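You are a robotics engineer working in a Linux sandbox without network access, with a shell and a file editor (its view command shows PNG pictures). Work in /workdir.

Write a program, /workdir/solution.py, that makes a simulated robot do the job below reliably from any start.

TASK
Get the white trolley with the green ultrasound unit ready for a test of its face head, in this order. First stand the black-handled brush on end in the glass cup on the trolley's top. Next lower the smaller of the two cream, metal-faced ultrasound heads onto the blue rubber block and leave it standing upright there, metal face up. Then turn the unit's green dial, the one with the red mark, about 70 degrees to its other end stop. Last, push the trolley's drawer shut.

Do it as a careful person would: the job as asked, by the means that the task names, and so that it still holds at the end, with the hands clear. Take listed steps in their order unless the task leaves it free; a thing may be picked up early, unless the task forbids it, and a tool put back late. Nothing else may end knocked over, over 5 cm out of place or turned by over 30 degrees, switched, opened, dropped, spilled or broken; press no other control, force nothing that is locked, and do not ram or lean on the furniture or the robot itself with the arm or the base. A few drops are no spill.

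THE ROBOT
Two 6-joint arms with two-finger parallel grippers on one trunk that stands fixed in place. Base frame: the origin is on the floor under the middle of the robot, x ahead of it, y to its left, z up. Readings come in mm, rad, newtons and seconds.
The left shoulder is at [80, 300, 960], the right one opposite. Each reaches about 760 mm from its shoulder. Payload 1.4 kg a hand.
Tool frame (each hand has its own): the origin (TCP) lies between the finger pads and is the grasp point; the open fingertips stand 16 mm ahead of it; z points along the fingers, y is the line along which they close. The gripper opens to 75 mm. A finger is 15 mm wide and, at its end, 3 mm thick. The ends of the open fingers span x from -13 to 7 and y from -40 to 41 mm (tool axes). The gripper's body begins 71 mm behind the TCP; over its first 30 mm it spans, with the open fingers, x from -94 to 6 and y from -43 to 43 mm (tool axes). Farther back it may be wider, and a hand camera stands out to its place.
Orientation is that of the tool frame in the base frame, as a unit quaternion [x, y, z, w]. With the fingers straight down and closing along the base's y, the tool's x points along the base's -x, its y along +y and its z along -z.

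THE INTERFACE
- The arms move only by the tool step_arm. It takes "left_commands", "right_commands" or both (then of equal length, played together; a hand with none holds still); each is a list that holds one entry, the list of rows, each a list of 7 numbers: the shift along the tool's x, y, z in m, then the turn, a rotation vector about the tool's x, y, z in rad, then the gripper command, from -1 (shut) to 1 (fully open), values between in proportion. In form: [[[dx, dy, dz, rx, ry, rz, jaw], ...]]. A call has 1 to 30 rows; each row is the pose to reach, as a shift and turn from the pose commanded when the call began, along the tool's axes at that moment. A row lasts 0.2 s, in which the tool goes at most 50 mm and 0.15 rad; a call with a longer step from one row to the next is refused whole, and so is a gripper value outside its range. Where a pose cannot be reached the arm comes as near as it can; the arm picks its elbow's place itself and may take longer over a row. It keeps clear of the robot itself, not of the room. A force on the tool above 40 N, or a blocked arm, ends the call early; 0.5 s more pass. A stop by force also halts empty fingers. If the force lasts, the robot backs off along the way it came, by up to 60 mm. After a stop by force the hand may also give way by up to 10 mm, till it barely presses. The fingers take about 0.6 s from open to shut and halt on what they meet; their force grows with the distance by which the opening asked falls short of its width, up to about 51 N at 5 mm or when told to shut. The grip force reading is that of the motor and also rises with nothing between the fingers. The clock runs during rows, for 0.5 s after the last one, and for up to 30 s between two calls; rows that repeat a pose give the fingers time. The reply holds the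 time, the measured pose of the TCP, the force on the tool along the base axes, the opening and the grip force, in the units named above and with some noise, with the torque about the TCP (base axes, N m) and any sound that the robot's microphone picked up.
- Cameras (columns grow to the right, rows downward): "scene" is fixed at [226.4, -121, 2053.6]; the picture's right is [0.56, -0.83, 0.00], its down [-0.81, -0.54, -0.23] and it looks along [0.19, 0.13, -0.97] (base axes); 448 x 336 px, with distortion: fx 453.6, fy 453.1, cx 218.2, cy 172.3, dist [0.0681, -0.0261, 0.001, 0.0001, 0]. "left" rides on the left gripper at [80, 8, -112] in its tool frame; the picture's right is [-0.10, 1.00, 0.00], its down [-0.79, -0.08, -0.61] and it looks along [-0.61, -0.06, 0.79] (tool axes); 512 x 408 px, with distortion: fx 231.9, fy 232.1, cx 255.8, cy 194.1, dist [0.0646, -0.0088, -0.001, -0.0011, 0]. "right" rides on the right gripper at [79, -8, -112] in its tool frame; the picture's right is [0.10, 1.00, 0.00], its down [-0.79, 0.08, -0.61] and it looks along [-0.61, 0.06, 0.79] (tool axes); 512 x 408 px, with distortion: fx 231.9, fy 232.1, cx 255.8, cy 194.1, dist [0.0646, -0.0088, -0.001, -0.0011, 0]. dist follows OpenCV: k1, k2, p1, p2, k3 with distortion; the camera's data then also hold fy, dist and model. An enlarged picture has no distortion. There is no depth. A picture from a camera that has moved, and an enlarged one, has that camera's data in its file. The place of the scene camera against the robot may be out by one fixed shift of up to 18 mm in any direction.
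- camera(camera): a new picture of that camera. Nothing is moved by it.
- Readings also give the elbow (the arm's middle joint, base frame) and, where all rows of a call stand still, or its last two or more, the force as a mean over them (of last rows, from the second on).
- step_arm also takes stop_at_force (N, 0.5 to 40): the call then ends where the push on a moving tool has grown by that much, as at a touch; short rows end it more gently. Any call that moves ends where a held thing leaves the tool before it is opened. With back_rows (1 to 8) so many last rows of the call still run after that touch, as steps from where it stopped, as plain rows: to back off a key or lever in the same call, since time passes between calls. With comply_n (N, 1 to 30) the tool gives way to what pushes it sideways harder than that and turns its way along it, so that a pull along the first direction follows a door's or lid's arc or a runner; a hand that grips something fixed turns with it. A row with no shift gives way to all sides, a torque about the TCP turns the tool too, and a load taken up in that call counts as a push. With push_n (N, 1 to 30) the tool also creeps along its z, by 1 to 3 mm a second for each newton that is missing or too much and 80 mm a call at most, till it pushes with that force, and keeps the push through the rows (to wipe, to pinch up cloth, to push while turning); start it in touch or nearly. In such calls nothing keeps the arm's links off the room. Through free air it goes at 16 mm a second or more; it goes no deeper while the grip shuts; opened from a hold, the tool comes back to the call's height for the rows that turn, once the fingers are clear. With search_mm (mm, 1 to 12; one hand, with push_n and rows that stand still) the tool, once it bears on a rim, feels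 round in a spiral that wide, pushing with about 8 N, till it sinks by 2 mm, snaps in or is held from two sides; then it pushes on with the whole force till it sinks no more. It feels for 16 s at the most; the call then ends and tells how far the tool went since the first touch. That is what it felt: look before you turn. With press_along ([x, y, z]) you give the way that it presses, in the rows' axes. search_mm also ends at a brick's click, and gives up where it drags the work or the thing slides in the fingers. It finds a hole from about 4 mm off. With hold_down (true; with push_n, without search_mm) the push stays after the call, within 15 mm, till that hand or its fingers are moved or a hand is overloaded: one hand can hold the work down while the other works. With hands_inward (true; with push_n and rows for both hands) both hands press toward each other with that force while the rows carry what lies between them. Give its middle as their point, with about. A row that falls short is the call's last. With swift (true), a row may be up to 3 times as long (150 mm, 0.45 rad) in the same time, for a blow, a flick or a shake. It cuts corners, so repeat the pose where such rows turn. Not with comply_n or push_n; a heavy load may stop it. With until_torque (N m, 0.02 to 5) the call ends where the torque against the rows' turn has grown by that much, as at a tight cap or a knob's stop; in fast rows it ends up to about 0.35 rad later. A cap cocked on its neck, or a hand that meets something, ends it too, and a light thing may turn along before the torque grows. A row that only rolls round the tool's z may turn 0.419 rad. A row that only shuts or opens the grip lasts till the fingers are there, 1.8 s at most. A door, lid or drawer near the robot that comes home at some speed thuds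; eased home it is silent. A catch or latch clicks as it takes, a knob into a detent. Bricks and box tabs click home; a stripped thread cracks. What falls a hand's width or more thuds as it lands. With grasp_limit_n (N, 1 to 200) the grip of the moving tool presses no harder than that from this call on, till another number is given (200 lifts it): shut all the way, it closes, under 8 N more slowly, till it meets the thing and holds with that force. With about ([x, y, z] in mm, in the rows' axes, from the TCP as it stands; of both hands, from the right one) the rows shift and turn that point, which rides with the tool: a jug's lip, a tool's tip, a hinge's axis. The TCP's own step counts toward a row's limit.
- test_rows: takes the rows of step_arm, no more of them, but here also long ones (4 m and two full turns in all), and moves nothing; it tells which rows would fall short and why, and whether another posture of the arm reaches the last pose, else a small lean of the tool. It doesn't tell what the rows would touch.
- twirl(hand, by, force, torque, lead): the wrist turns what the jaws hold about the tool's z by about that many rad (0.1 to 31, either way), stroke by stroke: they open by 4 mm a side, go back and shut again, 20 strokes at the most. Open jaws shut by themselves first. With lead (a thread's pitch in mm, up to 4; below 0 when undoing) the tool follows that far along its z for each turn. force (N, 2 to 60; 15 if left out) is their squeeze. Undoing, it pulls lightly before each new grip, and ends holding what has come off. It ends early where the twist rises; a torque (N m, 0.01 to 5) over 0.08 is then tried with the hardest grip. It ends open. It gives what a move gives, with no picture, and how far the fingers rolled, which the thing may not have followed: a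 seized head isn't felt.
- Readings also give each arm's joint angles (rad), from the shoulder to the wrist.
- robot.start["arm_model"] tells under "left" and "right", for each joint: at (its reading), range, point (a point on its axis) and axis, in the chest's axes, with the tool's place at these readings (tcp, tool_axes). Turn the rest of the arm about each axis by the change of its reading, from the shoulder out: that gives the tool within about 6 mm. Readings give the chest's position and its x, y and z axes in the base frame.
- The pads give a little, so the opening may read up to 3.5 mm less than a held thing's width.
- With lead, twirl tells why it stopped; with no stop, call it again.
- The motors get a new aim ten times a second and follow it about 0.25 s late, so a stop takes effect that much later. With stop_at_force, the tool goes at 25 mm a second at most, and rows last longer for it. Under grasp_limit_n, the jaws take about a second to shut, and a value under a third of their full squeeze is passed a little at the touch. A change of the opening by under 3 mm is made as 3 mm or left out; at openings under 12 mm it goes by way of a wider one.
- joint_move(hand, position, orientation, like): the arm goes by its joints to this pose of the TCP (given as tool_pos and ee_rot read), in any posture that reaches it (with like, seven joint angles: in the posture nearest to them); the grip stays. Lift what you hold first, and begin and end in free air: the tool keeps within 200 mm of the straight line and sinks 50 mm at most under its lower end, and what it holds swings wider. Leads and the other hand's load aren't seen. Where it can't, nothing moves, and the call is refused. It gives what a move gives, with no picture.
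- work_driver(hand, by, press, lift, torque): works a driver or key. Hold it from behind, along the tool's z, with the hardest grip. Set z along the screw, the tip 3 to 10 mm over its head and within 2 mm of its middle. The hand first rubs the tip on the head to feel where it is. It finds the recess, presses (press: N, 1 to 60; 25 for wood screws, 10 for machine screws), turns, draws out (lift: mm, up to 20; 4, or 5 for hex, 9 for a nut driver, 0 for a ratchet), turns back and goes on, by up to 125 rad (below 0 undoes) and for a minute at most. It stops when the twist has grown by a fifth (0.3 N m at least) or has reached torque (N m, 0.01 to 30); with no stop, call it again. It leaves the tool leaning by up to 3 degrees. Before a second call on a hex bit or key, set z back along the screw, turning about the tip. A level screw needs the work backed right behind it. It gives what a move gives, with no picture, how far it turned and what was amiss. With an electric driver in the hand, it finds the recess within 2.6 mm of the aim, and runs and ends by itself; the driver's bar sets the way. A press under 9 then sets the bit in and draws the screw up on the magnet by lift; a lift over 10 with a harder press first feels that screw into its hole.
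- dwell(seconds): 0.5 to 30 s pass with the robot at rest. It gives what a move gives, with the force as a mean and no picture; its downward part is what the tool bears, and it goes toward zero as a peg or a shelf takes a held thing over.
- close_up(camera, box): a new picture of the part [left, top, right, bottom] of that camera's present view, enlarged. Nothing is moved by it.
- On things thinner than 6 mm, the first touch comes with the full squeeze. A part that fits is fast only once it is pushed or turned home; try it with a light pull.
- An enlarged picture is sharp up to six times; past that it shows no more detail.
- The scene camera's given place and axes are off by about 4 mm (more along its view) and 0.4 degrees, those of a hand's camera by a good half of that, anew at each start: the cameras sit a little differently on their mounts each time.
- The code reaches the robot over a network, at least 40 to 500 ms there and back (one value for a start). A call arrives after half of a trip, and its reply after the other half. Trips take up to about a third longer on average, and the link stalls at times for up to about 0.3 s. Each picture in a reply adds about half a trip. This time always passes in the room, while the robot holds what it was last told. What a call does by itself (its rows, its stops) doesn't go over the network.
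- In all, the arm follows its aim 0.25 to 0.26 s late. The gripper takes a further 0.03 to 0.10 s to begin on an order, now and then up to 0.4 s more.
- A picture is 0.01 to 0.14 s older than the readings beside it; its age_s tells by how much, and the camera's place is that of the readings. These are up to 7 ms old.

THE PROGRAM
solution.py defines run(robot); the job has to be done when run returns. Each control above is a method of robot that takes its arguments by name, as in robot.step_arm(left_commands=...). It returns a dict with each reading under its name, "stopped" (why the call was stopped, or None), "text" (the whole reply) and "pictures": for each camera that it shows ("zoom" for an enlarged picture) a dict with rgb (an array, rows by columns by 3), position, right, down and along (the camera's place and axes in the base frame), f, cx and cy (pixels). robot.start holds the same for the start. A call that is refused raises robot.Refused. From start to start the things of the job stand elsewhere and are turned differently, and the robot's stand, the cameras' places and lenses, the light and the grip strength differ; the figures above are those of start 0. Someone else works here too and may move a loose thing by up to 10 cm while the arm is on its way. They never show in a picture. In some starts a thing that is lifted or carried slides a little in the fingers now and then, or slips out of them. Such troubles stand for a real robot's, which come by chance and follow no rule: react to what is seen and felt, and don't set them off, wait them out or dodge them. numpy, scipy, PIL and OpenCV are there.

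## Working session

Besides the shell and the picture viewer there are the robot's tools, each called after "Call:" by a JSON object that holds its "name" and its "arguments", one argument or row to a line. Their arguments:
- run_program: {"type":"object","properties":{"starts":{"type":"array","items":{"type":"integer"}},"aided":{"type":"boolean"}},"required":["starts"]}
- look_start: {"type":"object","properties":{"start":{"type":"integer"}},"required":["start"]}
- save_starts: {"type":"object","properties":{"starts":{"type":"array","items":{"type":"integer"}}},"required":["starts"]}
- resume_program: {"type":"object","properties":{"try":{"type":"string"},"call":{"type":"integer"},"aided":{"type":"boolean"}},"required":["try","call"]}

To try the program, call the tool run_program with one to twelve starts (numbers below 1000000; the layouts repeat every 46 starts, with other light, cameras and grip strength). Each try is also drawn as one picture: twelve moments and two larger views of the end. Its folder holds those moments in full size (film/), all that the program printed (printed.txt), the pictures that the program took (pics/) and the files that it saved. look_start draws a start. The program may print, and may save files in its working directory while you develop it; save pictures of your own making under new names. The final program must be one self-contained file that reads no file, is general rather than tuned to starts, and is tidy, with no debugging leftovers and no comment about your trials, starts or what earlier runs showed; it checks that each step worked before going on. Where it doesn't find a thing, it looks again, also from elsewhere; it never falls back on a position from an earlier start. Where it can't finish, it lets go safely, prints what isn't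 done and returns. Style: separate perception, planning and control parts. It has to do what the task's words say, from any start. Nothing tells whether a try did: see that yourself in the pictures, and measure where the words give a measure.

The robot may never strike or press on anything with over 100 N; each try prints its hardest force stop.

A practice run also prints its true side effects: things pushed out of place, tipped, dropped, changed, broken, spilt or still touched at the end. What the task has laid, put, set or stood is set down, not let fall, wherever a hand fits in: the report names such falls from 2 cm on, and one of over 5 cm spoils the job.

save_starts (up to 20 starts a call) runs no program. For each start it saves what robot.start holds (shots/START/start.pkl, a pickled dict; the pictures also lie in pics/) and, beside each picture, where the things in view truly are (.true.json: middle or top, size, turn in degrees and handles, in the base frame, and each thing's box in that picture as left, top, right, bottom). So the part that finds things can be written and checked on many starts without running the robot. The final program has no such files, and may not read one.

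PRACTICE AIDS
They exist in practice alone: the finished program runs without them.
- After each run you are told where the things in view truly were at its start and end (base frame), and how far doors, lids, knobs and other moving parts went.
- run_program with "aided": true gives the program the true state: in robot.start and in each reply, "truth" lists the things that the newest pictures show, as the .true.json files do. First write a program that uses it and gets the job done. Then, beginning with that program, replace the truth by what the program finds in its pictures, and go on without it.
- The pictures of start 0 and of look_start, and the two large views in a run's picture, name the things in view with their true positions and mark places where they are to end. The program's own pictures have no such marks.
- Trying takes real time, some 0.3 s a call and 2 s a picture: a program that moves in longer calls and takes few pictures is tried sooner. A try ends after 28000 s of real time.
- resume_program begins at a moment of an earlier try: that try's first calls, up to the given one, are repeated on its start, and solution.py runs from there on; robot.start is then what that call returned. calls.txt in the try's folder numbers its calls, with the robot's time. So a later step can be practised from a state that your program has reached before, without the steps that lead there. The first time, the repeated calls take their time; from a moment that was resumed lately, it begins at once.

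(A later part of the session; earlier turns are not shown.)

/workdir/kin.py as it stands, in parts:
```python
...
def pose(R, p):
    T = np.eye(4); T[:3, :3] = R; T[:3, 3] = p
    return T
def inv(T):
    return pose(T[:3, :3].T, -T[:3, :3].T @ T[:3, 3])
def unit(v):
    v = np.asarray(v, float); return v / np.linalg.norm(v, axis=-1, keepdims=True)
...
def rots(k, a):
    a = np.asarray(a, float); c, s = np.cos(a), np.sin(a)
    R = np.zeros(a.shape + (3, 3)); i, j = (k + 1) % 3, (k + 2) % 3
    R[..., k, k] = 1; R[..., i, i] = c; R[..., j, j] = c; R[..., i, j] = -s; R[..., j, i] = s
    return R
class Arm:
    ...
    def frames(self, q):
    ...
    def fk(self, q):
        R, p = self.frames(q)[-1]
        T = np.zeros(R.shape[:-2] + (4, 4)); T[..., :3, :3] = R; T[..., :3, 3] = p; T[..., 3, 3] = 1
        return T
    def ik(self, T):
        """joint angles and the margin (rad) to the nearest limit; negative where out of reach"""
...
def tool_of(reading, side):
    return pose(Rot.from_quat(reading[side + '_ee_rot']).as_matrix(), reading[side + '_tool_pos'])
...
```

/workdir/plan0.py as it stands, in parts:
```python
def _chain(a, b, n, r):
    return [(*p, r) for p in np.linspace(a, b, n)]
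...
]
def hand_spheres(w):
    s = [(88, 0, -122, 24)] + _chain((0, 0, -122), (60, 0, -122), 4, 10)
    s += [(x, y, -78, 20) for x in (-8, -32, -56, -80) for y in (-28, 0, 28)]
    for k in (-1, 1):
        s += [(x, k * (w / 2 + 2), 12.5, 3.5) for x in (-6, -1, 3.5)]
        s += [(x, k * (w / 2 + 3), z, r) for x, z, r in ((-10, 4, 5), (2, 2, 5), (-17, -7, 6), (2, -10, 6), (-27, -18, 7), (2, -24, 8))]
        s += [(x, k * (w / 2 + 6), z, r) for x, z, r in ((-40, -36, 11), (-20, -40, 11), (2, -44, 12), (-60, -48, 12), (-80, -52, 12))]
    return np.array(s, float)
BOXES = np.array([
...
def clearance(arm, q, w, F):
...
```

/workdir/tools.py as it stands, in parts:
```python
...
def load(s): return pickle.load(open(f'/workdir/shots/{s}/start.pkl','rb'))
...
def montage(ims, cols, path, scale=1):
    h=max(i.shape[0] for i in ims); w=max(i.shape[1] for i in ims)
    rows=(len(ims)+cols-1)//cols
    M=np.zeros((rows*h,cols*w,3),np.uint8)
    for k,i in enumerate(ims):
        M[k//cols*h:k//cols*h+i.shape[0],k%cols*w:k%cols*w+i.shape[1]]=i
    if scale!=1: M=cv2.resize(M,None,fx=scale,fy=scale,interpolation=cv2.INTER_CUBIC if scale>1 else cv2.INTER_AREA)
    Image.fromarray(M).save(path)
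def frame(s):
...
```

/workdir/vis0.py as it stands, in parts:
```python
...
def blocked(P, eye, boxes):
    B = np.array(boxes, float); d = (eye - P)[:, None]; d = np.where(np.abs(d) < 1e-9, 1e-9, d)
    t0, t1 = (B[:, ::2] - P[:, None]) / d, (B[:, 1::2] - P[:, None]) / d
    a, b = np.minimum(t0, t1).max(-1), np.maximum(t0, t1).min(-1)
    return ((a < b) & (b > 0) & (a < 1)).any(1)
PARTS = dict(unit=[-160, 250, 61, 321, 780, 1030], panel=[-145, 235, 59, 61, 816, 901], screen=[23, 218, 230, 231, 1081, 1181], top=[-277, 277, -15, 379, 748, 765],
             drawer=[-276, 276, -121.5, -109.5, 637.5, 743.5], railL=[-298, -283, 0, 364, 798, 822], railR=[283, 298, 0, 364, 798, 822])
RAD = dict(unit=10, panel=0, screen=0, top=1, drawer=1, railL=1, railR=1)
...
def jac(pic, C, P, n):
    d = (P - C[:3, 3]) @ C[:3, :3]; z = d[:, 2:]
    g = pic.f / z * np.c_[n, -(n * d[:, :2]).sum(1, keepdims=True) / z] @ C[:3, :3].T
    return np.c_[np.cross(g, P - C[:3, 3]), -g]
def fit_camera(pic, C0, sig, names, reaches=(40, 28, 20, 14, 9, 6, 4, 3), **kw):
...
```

View /workdir/tmp/a.png

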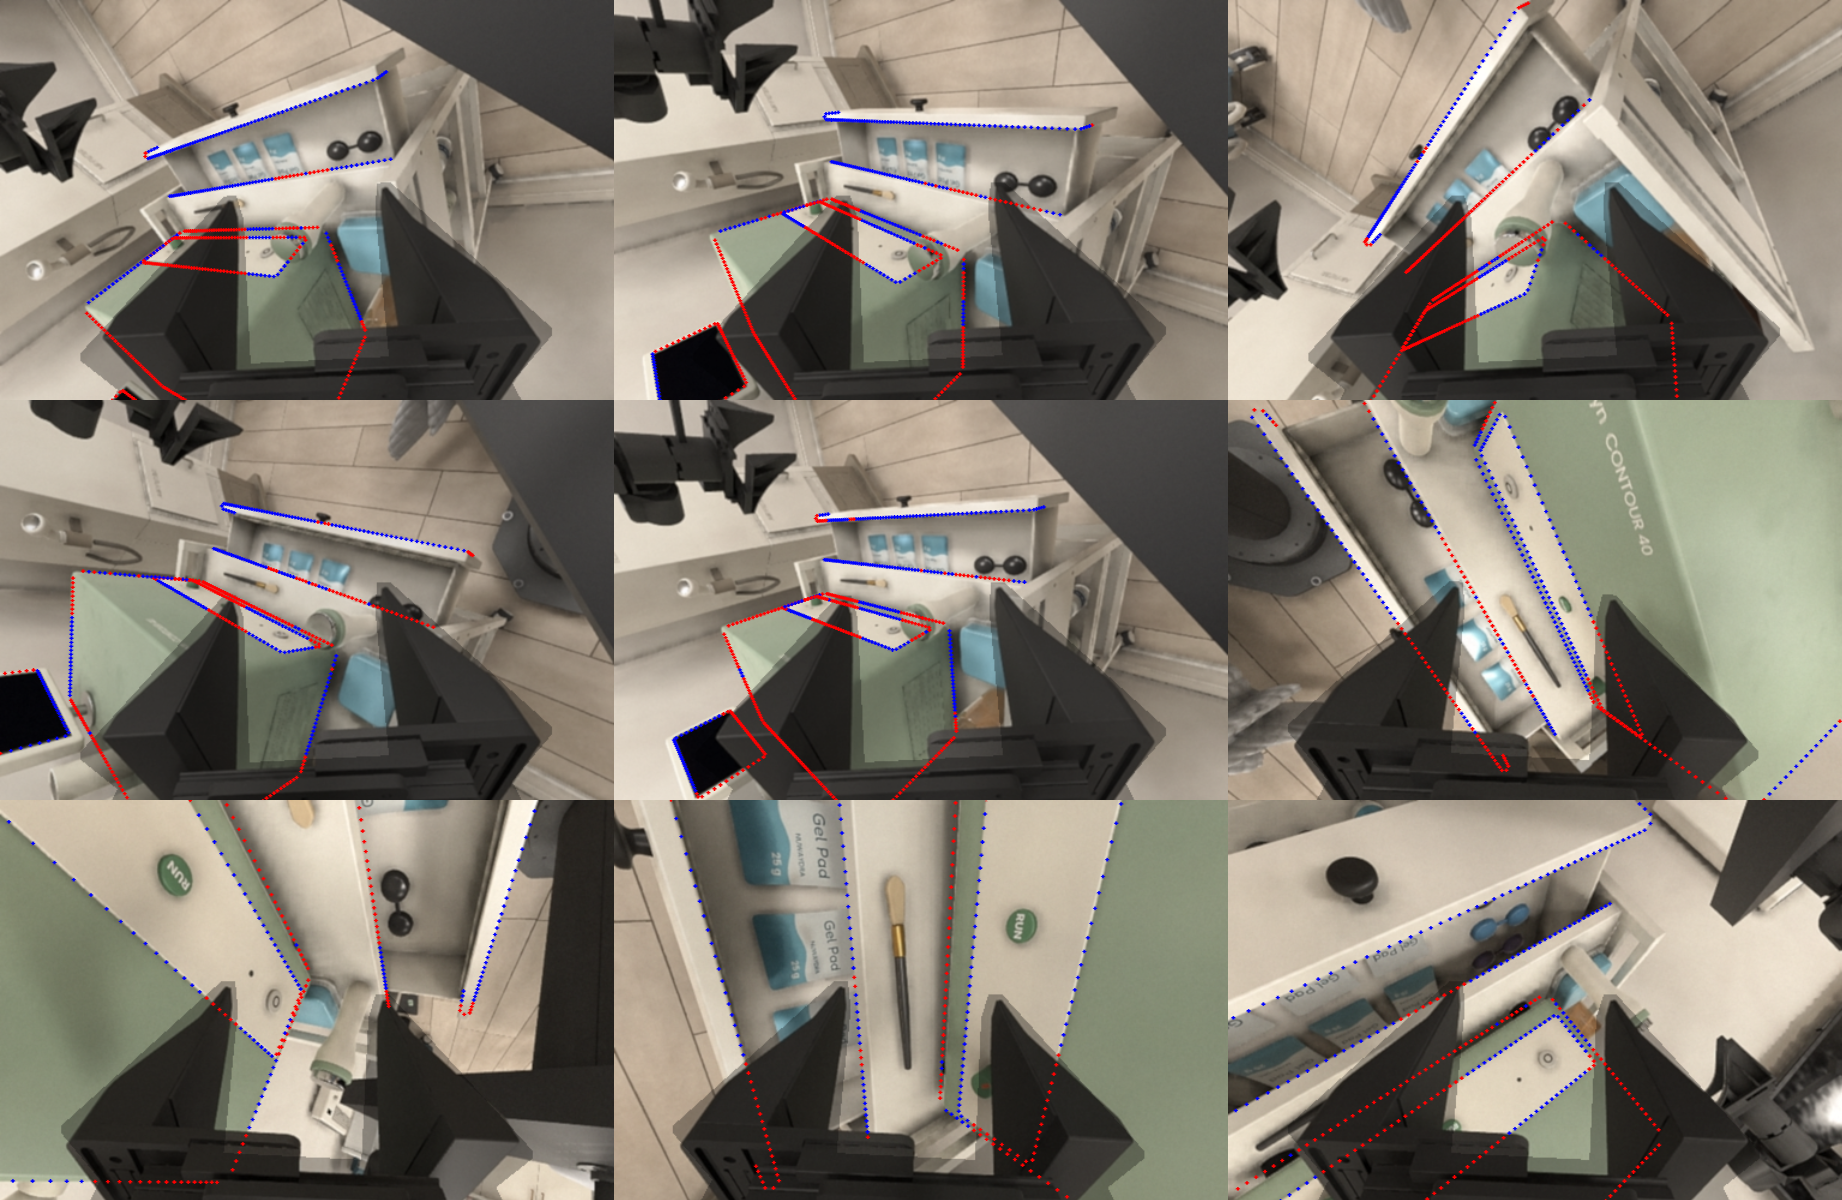

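```bash
cd /workdir; cat >> vis0.py <<'E'
def cone_outline(p0, p1, r0, r1, eye, step):
    p0, p1 = np.array(p0, float), np.array(p1, float); h = np.linalg.norm(p1 - p0); a = (p1 - p0) / h
    e = eye - p0; x = unit(e - a * (e @ a) + 1e-9); y = np.cross(a, x); k = (r0 - r1) / h
    edge = np.arccos(np.clip((r0 - k * (e @ a)) / (e @ x), -1, 1))
    out = []
    for p, r, n in ((p0, r0, -a), (p1, r1, a)):
        m = max(int(2 * np.pi * r / step), 8); t = (np.arange(m) + .5) / m * 2 * np.pi - np.pi
        t = t[(np.abs(t) < edge) != ((eye - p) @ n > 0)][:, None]
        d = np.cos(t) * x + np.sin(t) * y; P = p + r * d; T = np.cross(a, d)
        O = unit(np.cross(T, eye - P)); O *= np.sign((O * (P - (p0 + p1) / 2)).sum(1, keepdims=True))
        out.append(np.stack([P, T, O], 1))
    if 0 < edge < np.pi:
        m = max(int(h / step), 1); s = ((np.arange(m) + .5) / m)[:, None]
        for t in (edge, -edge):
            d = np.cos(t) * x + np.sin(t) * y; q0, q1 = p0 + r0 * d, p1 + r1 * d
            out.append(np.stack(np.broadcast_arrays(q0 + s * (q1 - q0), unit(q1 - q0), unit(d + k * a)), 1))
    return np.concatenate(out)
E
cat > t2.py <<'E'
from tools import *; import vis0; from vis0 import *
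np.set_printoptions(precision=2,suppress=True,linewidth=200)
fits=pickle.load(open('fits.pkl','rb'))
parts={k:np.array(v,float) for k,v in PARTS.items()}; rad=dict(RAD)
cones=dict(run=np.array([45,857,55.6,10.5,10.5]),dial=np.array([170,853,40,13.,11.5]),led=np.array([-50.5,857,58,2.3,2.3]))
CC=dict(run=(-0.6,2,0),dial=(-0.6,2,0),led=(-1,0,0))
def lm(eye,names,**kw):
    S,W,I=orig(eye,[n for n in names if n in parts],8,parts,rad)
    for n,c in cones.items():
        if n in names and eye[1]<40:
            s=cone_outline((c[0],59,c[1]),(c[0],c[2],c[1]),c[3],c[4],eye,5)
            s=s[~blocked(s[:,0],eye,[parts['top'],parts['railL'],parts['railR']])]
            S=np.r_[S,s]; W=np.r_[W,np.tile(CC[n],(len(s),1))]; I=np.r_[I,[n]*len(s)]
    return S,W,I
orig=vis0.landmarks; vis0.landmarks=lm
allN=['unit','panel','screen','top','drawer','run','dial','led']
bn=['unit','panel','screen','top','drawer']; cn=list(cones)
cams={k:v[3] for k,v in fits.items()}
x0=np.concatenate([np.r_[parts[n],rad[n]] for n in bn]+[cones[n] for n in cn])
sig=np.full(len(x0),4.); sig[[0,1,2,3]]=0.3; sig[[7+2,7+3]]=.2; sig[[13,20,27,34]]=0.01; sig[21+5]=0.05; sig[[35,36,40,41]]=0.15; sig[37]=.5
for it in range(5):
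    x=np.concatenate([np.r_[parts[n],rad[n]] for n in bn]+[cones[n] for n in cn]); A=np.diag(1/sig**2); b=-A@(x-x0); es=[]
    for k,(side,r,pic,_,_,_) in fits.items():
        C,H,d=fit_camera(pic,cams[k],[.02]*3+[8]*3,allN,reaches=(5,3,3)); cams[k]=C; fits[k]=(side,r,pic,C,H,d)
        if d['good'].sum()<0.5*d['seen'].sum(): continue
        S=d['S']; J=jac(pic,C,S[:,0],d['n']); g=-J[:,3:]; K=np.zeros((len(S),len(x)))
        for j,n in enumerate(bn):
            m=d['I']==n; o=S[m,2]; sg=np.sign(o)*(np.abs(S[m,1])<.5)
            for a in range(3):
                K[m,7*j+2*a]=g[m,a]*(sg[:,a]<0); K[m,7*j+2*a+1]=g[m,a]*(sg[:,a]>0)
            K[m,7*j+6]=((o-sg)*g[m]).sum(1)
        for j,n in enumerate(cn):
            m=d['I']==n; c=cones[n]; t=(59-S[m,0,1])/(59-c[2]); rd=unit((S[m,0]-[c[0],0,c[1]])*[1,0,1]); gr=(g[m]*rd).sum(1)
            K[m,35+5*j:40+5*j]=np.c_[g[m,0],g[m,2],g[m,1]*t,gr*(1-t),gr*t]
        w=d['w']/(1+(d['e']/0.7)**2)**2/1.0; es+=list(d['e'][d['good']])
        Hcc=J.T@(J*w[:,None])+np.diag([1/.02**2]*3+[1/64]*3); Hkc=K.T@(J*w[:,None])
        A+=K.T@(K*w[:,None])-Hkc@np.linalg.solve(Hcc,Hkc.T); b+=K.T@(w*d['e'])-Hkc@np.linalg.solve(Hcc,J.T@(w*d['e']))
    x=x+np.linalg.solve(A,b)
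    for j,n in enumerate(bn): parts[n]=x[7*j:7*j+6]; rad[n]=max(x[7*j+6],0)
    for j,n in enumerate(cn): cones[n]=x[35+5*j:40+5*j]
    print(np.std(es),len(es))
sd=np.sqrt(np.diag(np.linalg.inv(A)))
for j,n in enumerate(bn): print(n,x[7*j:7*j+7],sd[7*j:7*j+7])
for j,n in enumerate(cn): print(n,cones[n],sd[35+5*j:40+5*j])
pickle.dump({k:(v[0],v[1]['qc'],v[1]['move'],v[2].given,v[3],v[4],v[5]['good'].sum()/v[5]['seen'].sum()) for k,v in fits.items()},open('fits2.pkl','wb'))
E
time python3 t2.py
cat > t3.py <<'E'
from tools import *; from kin import *
from scipy.optimize import least_squares
import sys
np.set_printoptions(precision=2,suppress=True,linewidth=200)
fits=pickle.load(open('fits2.pkl','rb'))
def grav(arm,q):
    fr=arm.frames(q); coms=[(fr[0],(0,0,130),1.2),(fr[1],(-55,0,130),0.9),(fr[2],(-30,0,55),0.45),(fr[3],(0,0,10),0.4),(fr[4],(-40,0,-85),0.7)]
    ax=[np.array([0,0,1.]),fr[0][0][:,1],fr[1][0][:,1],fr[2][0][:,1],fr[3][0][:,0],fr[4][0][:,2]]; pt=[arm.base,fr[0][1],fr[1][1],fr[2][1],fr[3][1],fr[3][1]]
    return np.array([sum(ax[j]@np.cross((p+R@c-pt[j])/1000,[0,0,-9.81*m]) for (R,p),c,m in coms[max(j-1,0):]) for j in range(6)])
for s,side in ((0,'left'),(0,'right'),(2,'left'),(2,'right'),(19,'left')):
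    arm=Arm(side); F=frame(s); D=[v for k,v in fits.items() if k[0]==s and v[0]==side]
    qc=np.array([d[1] for d in D]); dirn=np.sign(np.diff(qc,axis=0,prepend=qc[:1]))
    data=[]
    for d,dr in zip(D,dirn):
        if d[6]<0.55: continue
        T=tool_of(d[2],side); q=arm.ik(T)[0]; data.append((q,inv(T)@d[3],d[4],np.linalg.cholesky(d[5]+1e-9*np.eye(6)).T,grav(arm,q),dr))
    for name,use in (('tool',[1,0,0,0,0]),('offs',[0,1,0,0,0]),('tool+offs',[1,1,0,0,0]),('+flex',[1,1,1,0,0]),('+lash',[1,1,1,1,0]),('+gsign',[1,1,1,0,1])):
        sg=np.r_[np.array([.1]*3+[10]*3) if use[0] else [.005]*3+[2.5]*3,[.05 if use[1] else 1e-6]*6,[.02 if use[2] else 1e-6]*6,[.01 if use[3] else 1e-6]*6,[.01 if use[4] else 1e-6]*6]
        def res(y,raw=False):
            x=y*sg; r=[]; E=pose(Rot.from_rotvec(x[:3]).as_matrix(),x[3:6])
            for q,M,C,L,g,dr in data:
                P=inv(F)@arm.fk(q+x[6:12]+x[12:18]*g+x[18:24]*dr+x[24:30]*np.tanh(g/0.1))@E@M
                e=np.r_[Rot.from_matrix(P[:3,:3]@C[:3,:3].T).as_rotvec(),P[:3,3]-C[:3,3]]
                r.append(e if raw else L@e)
            return np.array(r) if raw else np.r_[np.concatenate(r),y]
        o=least_squares(res,np.zeros(30)); x=o.x*sg; e=res(o.x,True)
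        print(s,side,name,len(data),'chi',round(np.sqrt(np.mean(o.fun[:-30]**2)),2),'rot',np.degrees(e[:,:3].std(0)),'pos',e[:,3:].std(0))
        if name in('tool','+flex'): print('     tool',np.degrees(x[:3]),x[3:6],'off',np.degrees(x[6:12]),'flex',np.degrees(x[12:18]))
        if name=='+lash': print('     lash',np.degrees(x[18:24]))
        if name=='+gsign': print('     gs',np.degrees(x[24:30]))
E
time python3 t3.py
```

```text
0.44965514500873804 24237
0.40086014181080665 25861
0.36772238582361216 26045
0.3584042423113697 26361
0.3550218053638334 26704
unit [-159.89  250.02   61.12  321.08  782.04 1032.72   12.8 ] [0.23 0.24 0.22 0.29 0.31 0.29 0.68]
panel [-144.8   234.52   58.98   61.01  815.55  900.69    0.  ] [0.25 0.29 0.13 0.14 0.2  0.18 0.01]
screen [  23.3   216.93  233.24  229.74 1079.96 1179.02   -0.  ] [0.38 0.68 0.72 0.65 0.34 0.51 0.01]
top [-277.    277.    -13.01  379.    747.32  765.      1.  ] [4.   4.   0.2  4.   0.28 0.05 0.01]
drawer [-275.37  275.83 -121.37 -107.46  637.5   744.16    1.  ] [0.46 0.56 0.26 0.24 4.   0.37 0.01]
run [ 44.94 856.97  55.85  10.81  10.25] [0.13 0.13 0.35 0.15 0.27]
dial [170.03 853.03  40.53  11.63  10.55] [0.13 0.13 0.35 0.17 0.21]
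led [-49.98 857.22  57.85   2.49   1.97] [0.25 0.27 0.77 0.15 0.58]
0 left tool 21 chi 5.24 rot [0.8  0.64 0.81] pos [5.69 4.23 3.41]
     tool [ 1.39 -2.12  4.97] [10.95  2.91 -6.01] off [-0. -0. -0. -0. -0. -0.] flex [-0. -0. -0. -0. -0. -0.]
0 left offs 21 chi 2.14 rot [0.34 0.36 0.21] pos [2.54 2.07 2.01]
0 left tool+offs 21 chi 2.14 rot [0.34 0.36 0.21] pos [2.59 2.08 2.03]
0 left +flex 21 chi 1.78 rot [0.34 0.31 0.19] pos [2.28 1.91 2.08]
     tool [-0.   -0.58  2.93] [ 2.43  0.55 -3.68] off [-0.89 -2.27  2.67 -3.13 -0.44  0.77] flex [ 0.    0.08 -0.04 -0.29  0.4   0.99]
0 left +lash 21 chi 1.09 rot [0.34 0.31 0.1 ] pos [1.84 1.85 2.19]
     lash [-0.16 -0.04  0.03  0.04 -0.04 -0.04]
0 left +gsign 21 chi 1.73 rot [0.34 0.3  0.17] pos [2.14 1.92 1.93]
     gs [ 0.   -0.08  0.09 -0.06  0.12  1.17]
0 right tool 22 chi 11.66 rot [1.31 0.77 0.72] pos [4.13 3.5  3.4 ]
     tool [-0.3   1.42  7.31] [-1.76  2.97 -3.62] off [-0.  0.  0.  0. -0. -0.] flex [-0.  0.  0.  0. -0.  0.]
0 right offs 22 chi 2.65 rot [0.57 0.24 0.21] pos [3.   2.39 2.41]
0 right tool+offs 22 chi 2.65 rot [0.57 0.24 0.21] pos [3.   2.39 2.41]
0 right +flex 22 chi 2.45 rot [0.57 0.27 0.22] pos [3.09 2.39 2.54]
     tool [0.16 0.03 5.  ] [-2.63  3.86  0.61] off [-1.13 -0.55  0.67  0.14 -1.67  1.49] flex [-0.    0.01  0.09 -0.35 -0.26  4.34]
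0 right +lash 22 chi 2.16 rot [0.56 0.27 0.16] pos [3.09 2.37 2.58]
     lash [-0.14  0.03  0.01 -0.03 -0.08 -0.03]
0 right +gsign 22 chi 2.31 rot [0.5  0.28 0.26] pos [3.13 2.45 2.24]
     gs [-0.   -0.    0.02  0.35 -0.12  1.85]
2 left tool 20 chi 5.4 rot [0.6  0.49 0.55] pos [4.36 1.64 4.22]
     tool [-2.34 -0.31  0.78] [-13.69   2.7   10.84] off [ 0.  0.  0.  0. -0.  0.] flex [ 0.  0.  0.  0.  0. -0.]
2 left offs 20 chi 1.81 rot [0.28 0.26 0.18] pos [1.9  1.55 2.31]
2 left tool+offs 20 chi 1.8 rot [0.27 0.26 0.18] pos [1.9  1.48 2.33]
2 left +flex 20 chi 1.55 rot [0.33 0.26 0.16] pos [1.81 2.08 1.94]
     tool [-0.08  0.96  1.39] [0.03 0.88 3.77] off [ 0.31  1.64 -4.73  3.76 -2.14  0.4 ] flex [ 0.   -0.03  0.42  0.6   0.16  0.32]
2 left +lash 20 chi 0.86 rot [0.35 0.27 0.11] pos [2.02 2.24 1.99]
     lash [-0.16 -0.03  0.02 -0.06 -0.04 -0.02]
2 left +gsign 20 chi 1.55 rot [0.34 0.26 0.16] pos [1.81 2.08 1.91]
     gs [-0.    0.06 -0.18  0.15 -0.02  0.5 ]
2 right tool 22 chi 5.71 rot [0.4  0.47 0.41] pos [1.78 1.41 3.06]
     tool [ 0.69  0.08 -1.94] [ 0.16 -3.6   1.82] off [0. 0. 0. 0. 0. 0.] flex [-0.  0.  0.  0.  0.  0.]
2 right offs 22 chi 2.06 rot [0.18 0.27 0.17] pos [1.07 1.2  1.1 ]
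2 right tool+offs 22 chi 2.06 rot [0.18 0.27 0.17] pos [1.07 1.21 1.1 ]
2 right +flex 22 chi 1.84 rot [0.21 0.22 0.18] pos [1.19 1.3  1.16]
     tool [ 0.07  0.14 -1.21] [-1.24 -2.17  2.59] off [ 0.6  -0.95  0.31 -0.52  1.29 -0.44] flex [0.   0.04 0.04 0.35 0.33 1.83]
2 right +lash 22 chi 1.08 rot [0.19 0.19 0.1 ] pos [0.85 1.24 1.11]
     lash [-0.17 -0.04 -0.01 -0.01 -0.02 -0.05]
2 right +gsign 22 chi 1.72 rot [0.22 0.19 0.19] pos [1.19 1.31 1.05]
     gs [ 0.   -0.03  0.03  0.24  0.06  0.38]
19 left tool 22 chi 6.32 rot [0.93 0.63 0.82] pos [3.41 4.04 4.48]
     tool [ 2.57 -2.67 -1.35] [ 5.52  0.61 -4.82] off [ 0. -0. -0. -0. -0. -0.] flex [-0. -0. -0. -0. -0.  0.]
19 left offs 22 chi 2.54 rot [0.28 0.25 0.27] pos [1.92 1.93 2.19]
19 left tool+offs 22 chi 2.54 rot [0.29 0.25 0.28] pos [1.93 1.98 2.21]
19 left +flex 22 chi 1.74 rot [0.32 0.27 0.13] pos [1.69 2.11 1.72]
     tool [ 0.37 -0.39 -1.68] [ 1.62 -2.16 -3.31] off [-0.73 -2.36  2.28 -3.21 -1.95 -0.55] flex [-0.    0.1   0.03 -0.46  0.09  1.44]
19 left +lash 22 chi 1.56 rot [0.3  0.27 0.11] pos [1.55 1.96 1.67]
     lash [-0.05 -0.06 -0.16 -0.06  0.02 -0.08]
19 left +gsign 22 chi 1.66 rot [0.29 0.26 0.12] pos [1.61 2.13 1.83]
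     gs [-0.   -0.09  0.08  0.47  0.14  1.51]
real	0m12.053s
user	0m21.897s
sys	0m0.793s

real	0m13.875s
user	0m13.934s
sys	0m0.036s
```

```bash
cd /workdir; cat > t4.py <<'E'
from tools import *; from kin import *
np.set_printoptions(precision=2,suppress=True,linewidth=200)
fits=pickle.load(open('fits2.pkl','rb'))
for s,side in ((0,'left'),(0,'right'),(2,'left'),(2,'right'),(19,'left')):
    arm=Arm(side); D=[v for k,v in fits.items() if k[0]==s and v[0]==side]; L=[];Tq=[]
    for d in D:
        T=tool_of(d[2],side); q=arm.ik(T)[0]; fr=arm.frames(q)
        ax=[np.array([0,0,1.]),fr[0][0][:,1],fr[1][0][:,1],fr[2][0][:,1],fr[3][0][:,0],fr[4][0][:,2]]; pt=[arm.base,fr[0][1],fr[1][1],fr[2][1],fr[3][1],fr[3][1]]
        f=np.array(d[2][side+'_mean force']); m=np.array(d[2][side+'_torque'])
        Tq.append([a@(np.cross((T[:3,3]-p)/1000,f)+m) for a,p in zip(ax,pt)]); L.append(q-d[1])
    L=np.array(L);Tq=np.array(Tq); qc=np.array([d[1] for d in D]); dq=np.diff(qc,axis=0); dr=np.sign(dq)
    k=[np.polyfit(Tq[:,j],L[:,j],1) for j in range(6)]
    print(s,side,'kp',np.array([1/x[0] for x in k]),'bias',np.degrees([x[1] for x in k]),'res',np.degrees([np.std(L[:,j]-np.polyval(k[j],Tq[:,j])) for j in range(6)]))
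    k=[np.polyfit(dr[:,j],L[1:,j],1) for j in range(6)]
    print('     band',np.degrees([x[0] for x in k]),'bias',np.degrees([x[1] for x in k]),'res',np.degrees([np.std(L[1:,j]-np.polyval(k[j],dr[:,j])) for j in range(6)]))
ims=[]
for side in ('left','right'):
    A=np.array([load(s)['pictures'][side]['rgb'] for s in range(46)]).astype(float).mean(3)
    dark=A<0.5*np.median(A[:,:150].reshape(46,-1),1)[:,None,None]+10
    ims.append(cv2.resize(np.dstack([dark.mean(0)*255]*3).astype(np.uint8)[130:330,60:460],None,fx=2,fy=2))
montage(ims,2,'tmp/a.png')
E
python3 t4.py
python3 - <<'E'
s=open('/workdir/plan0.py').read()
a=s.index('def hand_spheres'); b=s.index('BOXES')
s=s[:a]+'''def hand_spheres(w):
    s = [(88, 0, -122, 22)] + _chain((0, 0, -122), (60, 0, -122), 4, 9)
    s += [(x, y, -86, 17) for x in (-8, -32, -56, -80) for y in (-28, 0, 28)]
    for k in (-1, 1):
        for z, t, xs in ((14, 4, (-6, -1, 4)), (7, 6, (-10, -3, 3)), (-2, 9, (-14, 1)), (-14, 12, (-20, 0)), (-28, 16, (-28, -2)), (-44, 20, (-42, -22, -3)), (-62, 24, (-80, -55, -30, -5))):
            s += [(x, k * (w + t) / 2, z, t / 2) for x in xs]
    return np.array(s, float)
'''+s[b:]
open('/workdir/plan0.py','w').write(s)
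E
cat > t5.py <<'E'
from tools import *; from kin import *
exec(open('plan0.py').read())
np.set_printoptions(precision=2,suppress=True,linewidth=200)
BOXES=BOXES[[0,1,2,3,4,5,6,7,9,10,11]]
BOXES=np.r_[BOXES,[[-215,-165,-15,35,765,903]]]
for s,side in ((0,'right'),(2,'right'),(18,'right'),(15,'left'),(19,'left')):
    arm=Arm(side); F=frame(s); print('---',s,side)
    for phi in (-60,-50,-40,-30,-15,0,15,30,40,50,60,70):
        psi=np.radians(np.arange(0,360,5)); 
        R=rots(1,psi)@np.array([[0,1,0],[0,0,1],[1,0,0]],float)@rots(1,np.radians(phi))
        low=max(np.cos(np.radians(phi))*16-np.sin(np.radians(phi))*x for x in (-8,6))
        T=np.zeros((72,4,4)); T[:,3,3]=1; T[:,:3,:3]=R
        tip=np.array([-1,0,11.]); 
        T[:,:3,3]=np.array([170,47,853])-R@tip
        q,m=arm.ik(F@T); c=clearance(arm,q,36,F)
        print('%4d'%phi,''.join('#' if (a>0.03 and b>2) else ('c' if a>0.03 else ('r' if a>-0.08 and b>2 else '.')) for a,b in zip(m,c)))
E
python3 t5.py
```

```text
0 left kp [ 112.31 -115.4   150.55 -252.49  -39.08   69.97] bias [-0.14  0.09  0.06  0.05 -0.14 -0.01] res [0.29 0.41 0.21 0.34 0.48 0.42]
     band [-0.28 -0.41 -0.52 -0.32 -0.47 -0.37] bias [-0.07 -0.04  0.07 -0.   -0.05 -0.03] res [0.22 0.28 0.21 0.23 0.28 0.25]
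0 right kp [ 228.89 -632.57  222.53 -263.01  -68.55   49.59] bias [-0.13 -0.07 -0.08  0.14 -0.08 -0.08] res [0.23 0.58 0.4  0.43 0.44 0.38]
     band [-0.22 -0.57 -0.43 -0.26 -0.44 -0.34] bias [-0.1   0.01  0.02  0.07 -0.01 -0.04] res [0.11 0.19 0.29 0.4  0.13 0.28]
2 left kp [ 149.61 -103.16  169.65 -190.84  -50.89 -129.96] bias [-0.13  0.25 -0.08  0.18 -0.25 -0.  ] res [0.18 0.4  0.27 0.4  0.29 0.35]
     band [-0.22 -0.48 -0.51 -0.42 -0.28 -0.3 ] bias [-0.11  0.09 -0.01 -0.   -0.14 -0.02] res [0.09 0.12 0.19 0.27 0.17 0.21]
2 right kp [ 472.96  675.88  141.03 -169.66 -104.4    53.67] bias [-0.    0.03 -0.02  0.13  0.04  0.02] res [0.16 0.56 0.17 0.34 0.4  0.29]
     band [-0.17 -0.52 -0.47 -0.36 -0.39 -0.27] bias [-0.    0.04 -0.04  0.15  0.02  0.01] res [0.06 0.17 0.15 0.21 0.13 0.2 ]
19 left kp [ 177.76  -75.16  196.6  -611.17  -82.07  166.13] bias [ 0.01  0.16 -0.02  0.07 -0.05  0.03] res [0.17 0.25 0.26 0.4  0.35 0.31]
     band [-0.18 -0.46 -0.48 -0.34 -0.32 -0.25] bias [ 0.01  0.09  0.05 -0.06 -0.05 -0.05] res [0.11 0.13 0.21 0.26 0.17 0.19]
--- 0 right
 -60 .....................................................ccccccc............
 -50 ....................................................r#######rr..........
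 -40 ..................r................................rr########rr.........
 -30 ................r##cc............................rrr#########rr.........
 -15 ..............r##########rr..................c###############r..........
   0 ............r####################ccccccc####################r...........
  15 .............rr######################################ccccc..............
  30 ..............rr#####################################cc.................
  40 ..............rr##########################r.............................
  50 ................cccccccccccccccccccccc..................................
  60 ...............ccccccccccccccccccc......................................
  70 ...............cccccccccccccccc.........................................
--- 2 right
 -60 ......................................................ccccccc...........
 -50 ....................................................rr#######rrr........
 -40 ....................................................r#########rr........
 -30 .................##c..............................rr##########rr........
 -15 ..............r#########rrr...................###############rr.........
   0 ............r####################ccccccc####################r...........
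  15 .............rrr#####################################ccccc..............
  30 ...............rr#############################rr....r...................
  40 ................r########################r..............................
  50 .................ccccccccccccccccccccc..................................
  60 ................ccccccccccccccccccc.....................................
  70 ................ccccccccccccccccc.......................................
--- 18 right
 -60 ...................................................cccccccccc...........
 -50 ..................................................############rr........
 -40 ................................................cc############rr........
 -30 .................##c................c.......ccccc#############rr........
 -15 ..............r############ccccccccccccccccccc###############rr.........
   0 ............r####################ccccccc####################r...........
  15 ............c#################################rrr.......................
  30 ............cc########################r.................................
  40 ............cc#####################r....................................
  50 ............ccccccccccccccccccccc.......................................
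  60 .............ccccccccccccccccc..........................................
  70 ...............cccccccccccc.............................................
--- 15 left
 -60 ....................................................cccccccc............
 -50 ......................................................rrrr..............
 -40 ........................................................................
 -30 ........................................................................
 -15 ........................................................................
   0 ........................................................................
  15 ........................................................................
  30 .................######rr...............................................
  40 ...............c##########..............................................
  50 ..............ccccccccccccc.............................................
  60 .............cccccccccccccc.............................................
  70 .............ccccccccccccccc............................................
--- 19 left
 -60 ........................................................................
 -50 ........................................................................
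 -40 ........................................................................
 -30 ........................................................................
 -15 ........................................................................
   0 ........................................................................
  15 ........................................................................
  30 ........................................................................
  40 ........................................................................
  50 ...................cc...................................................
  60 .................cccccc.................................................
  70 ................cccccccc................................................
```

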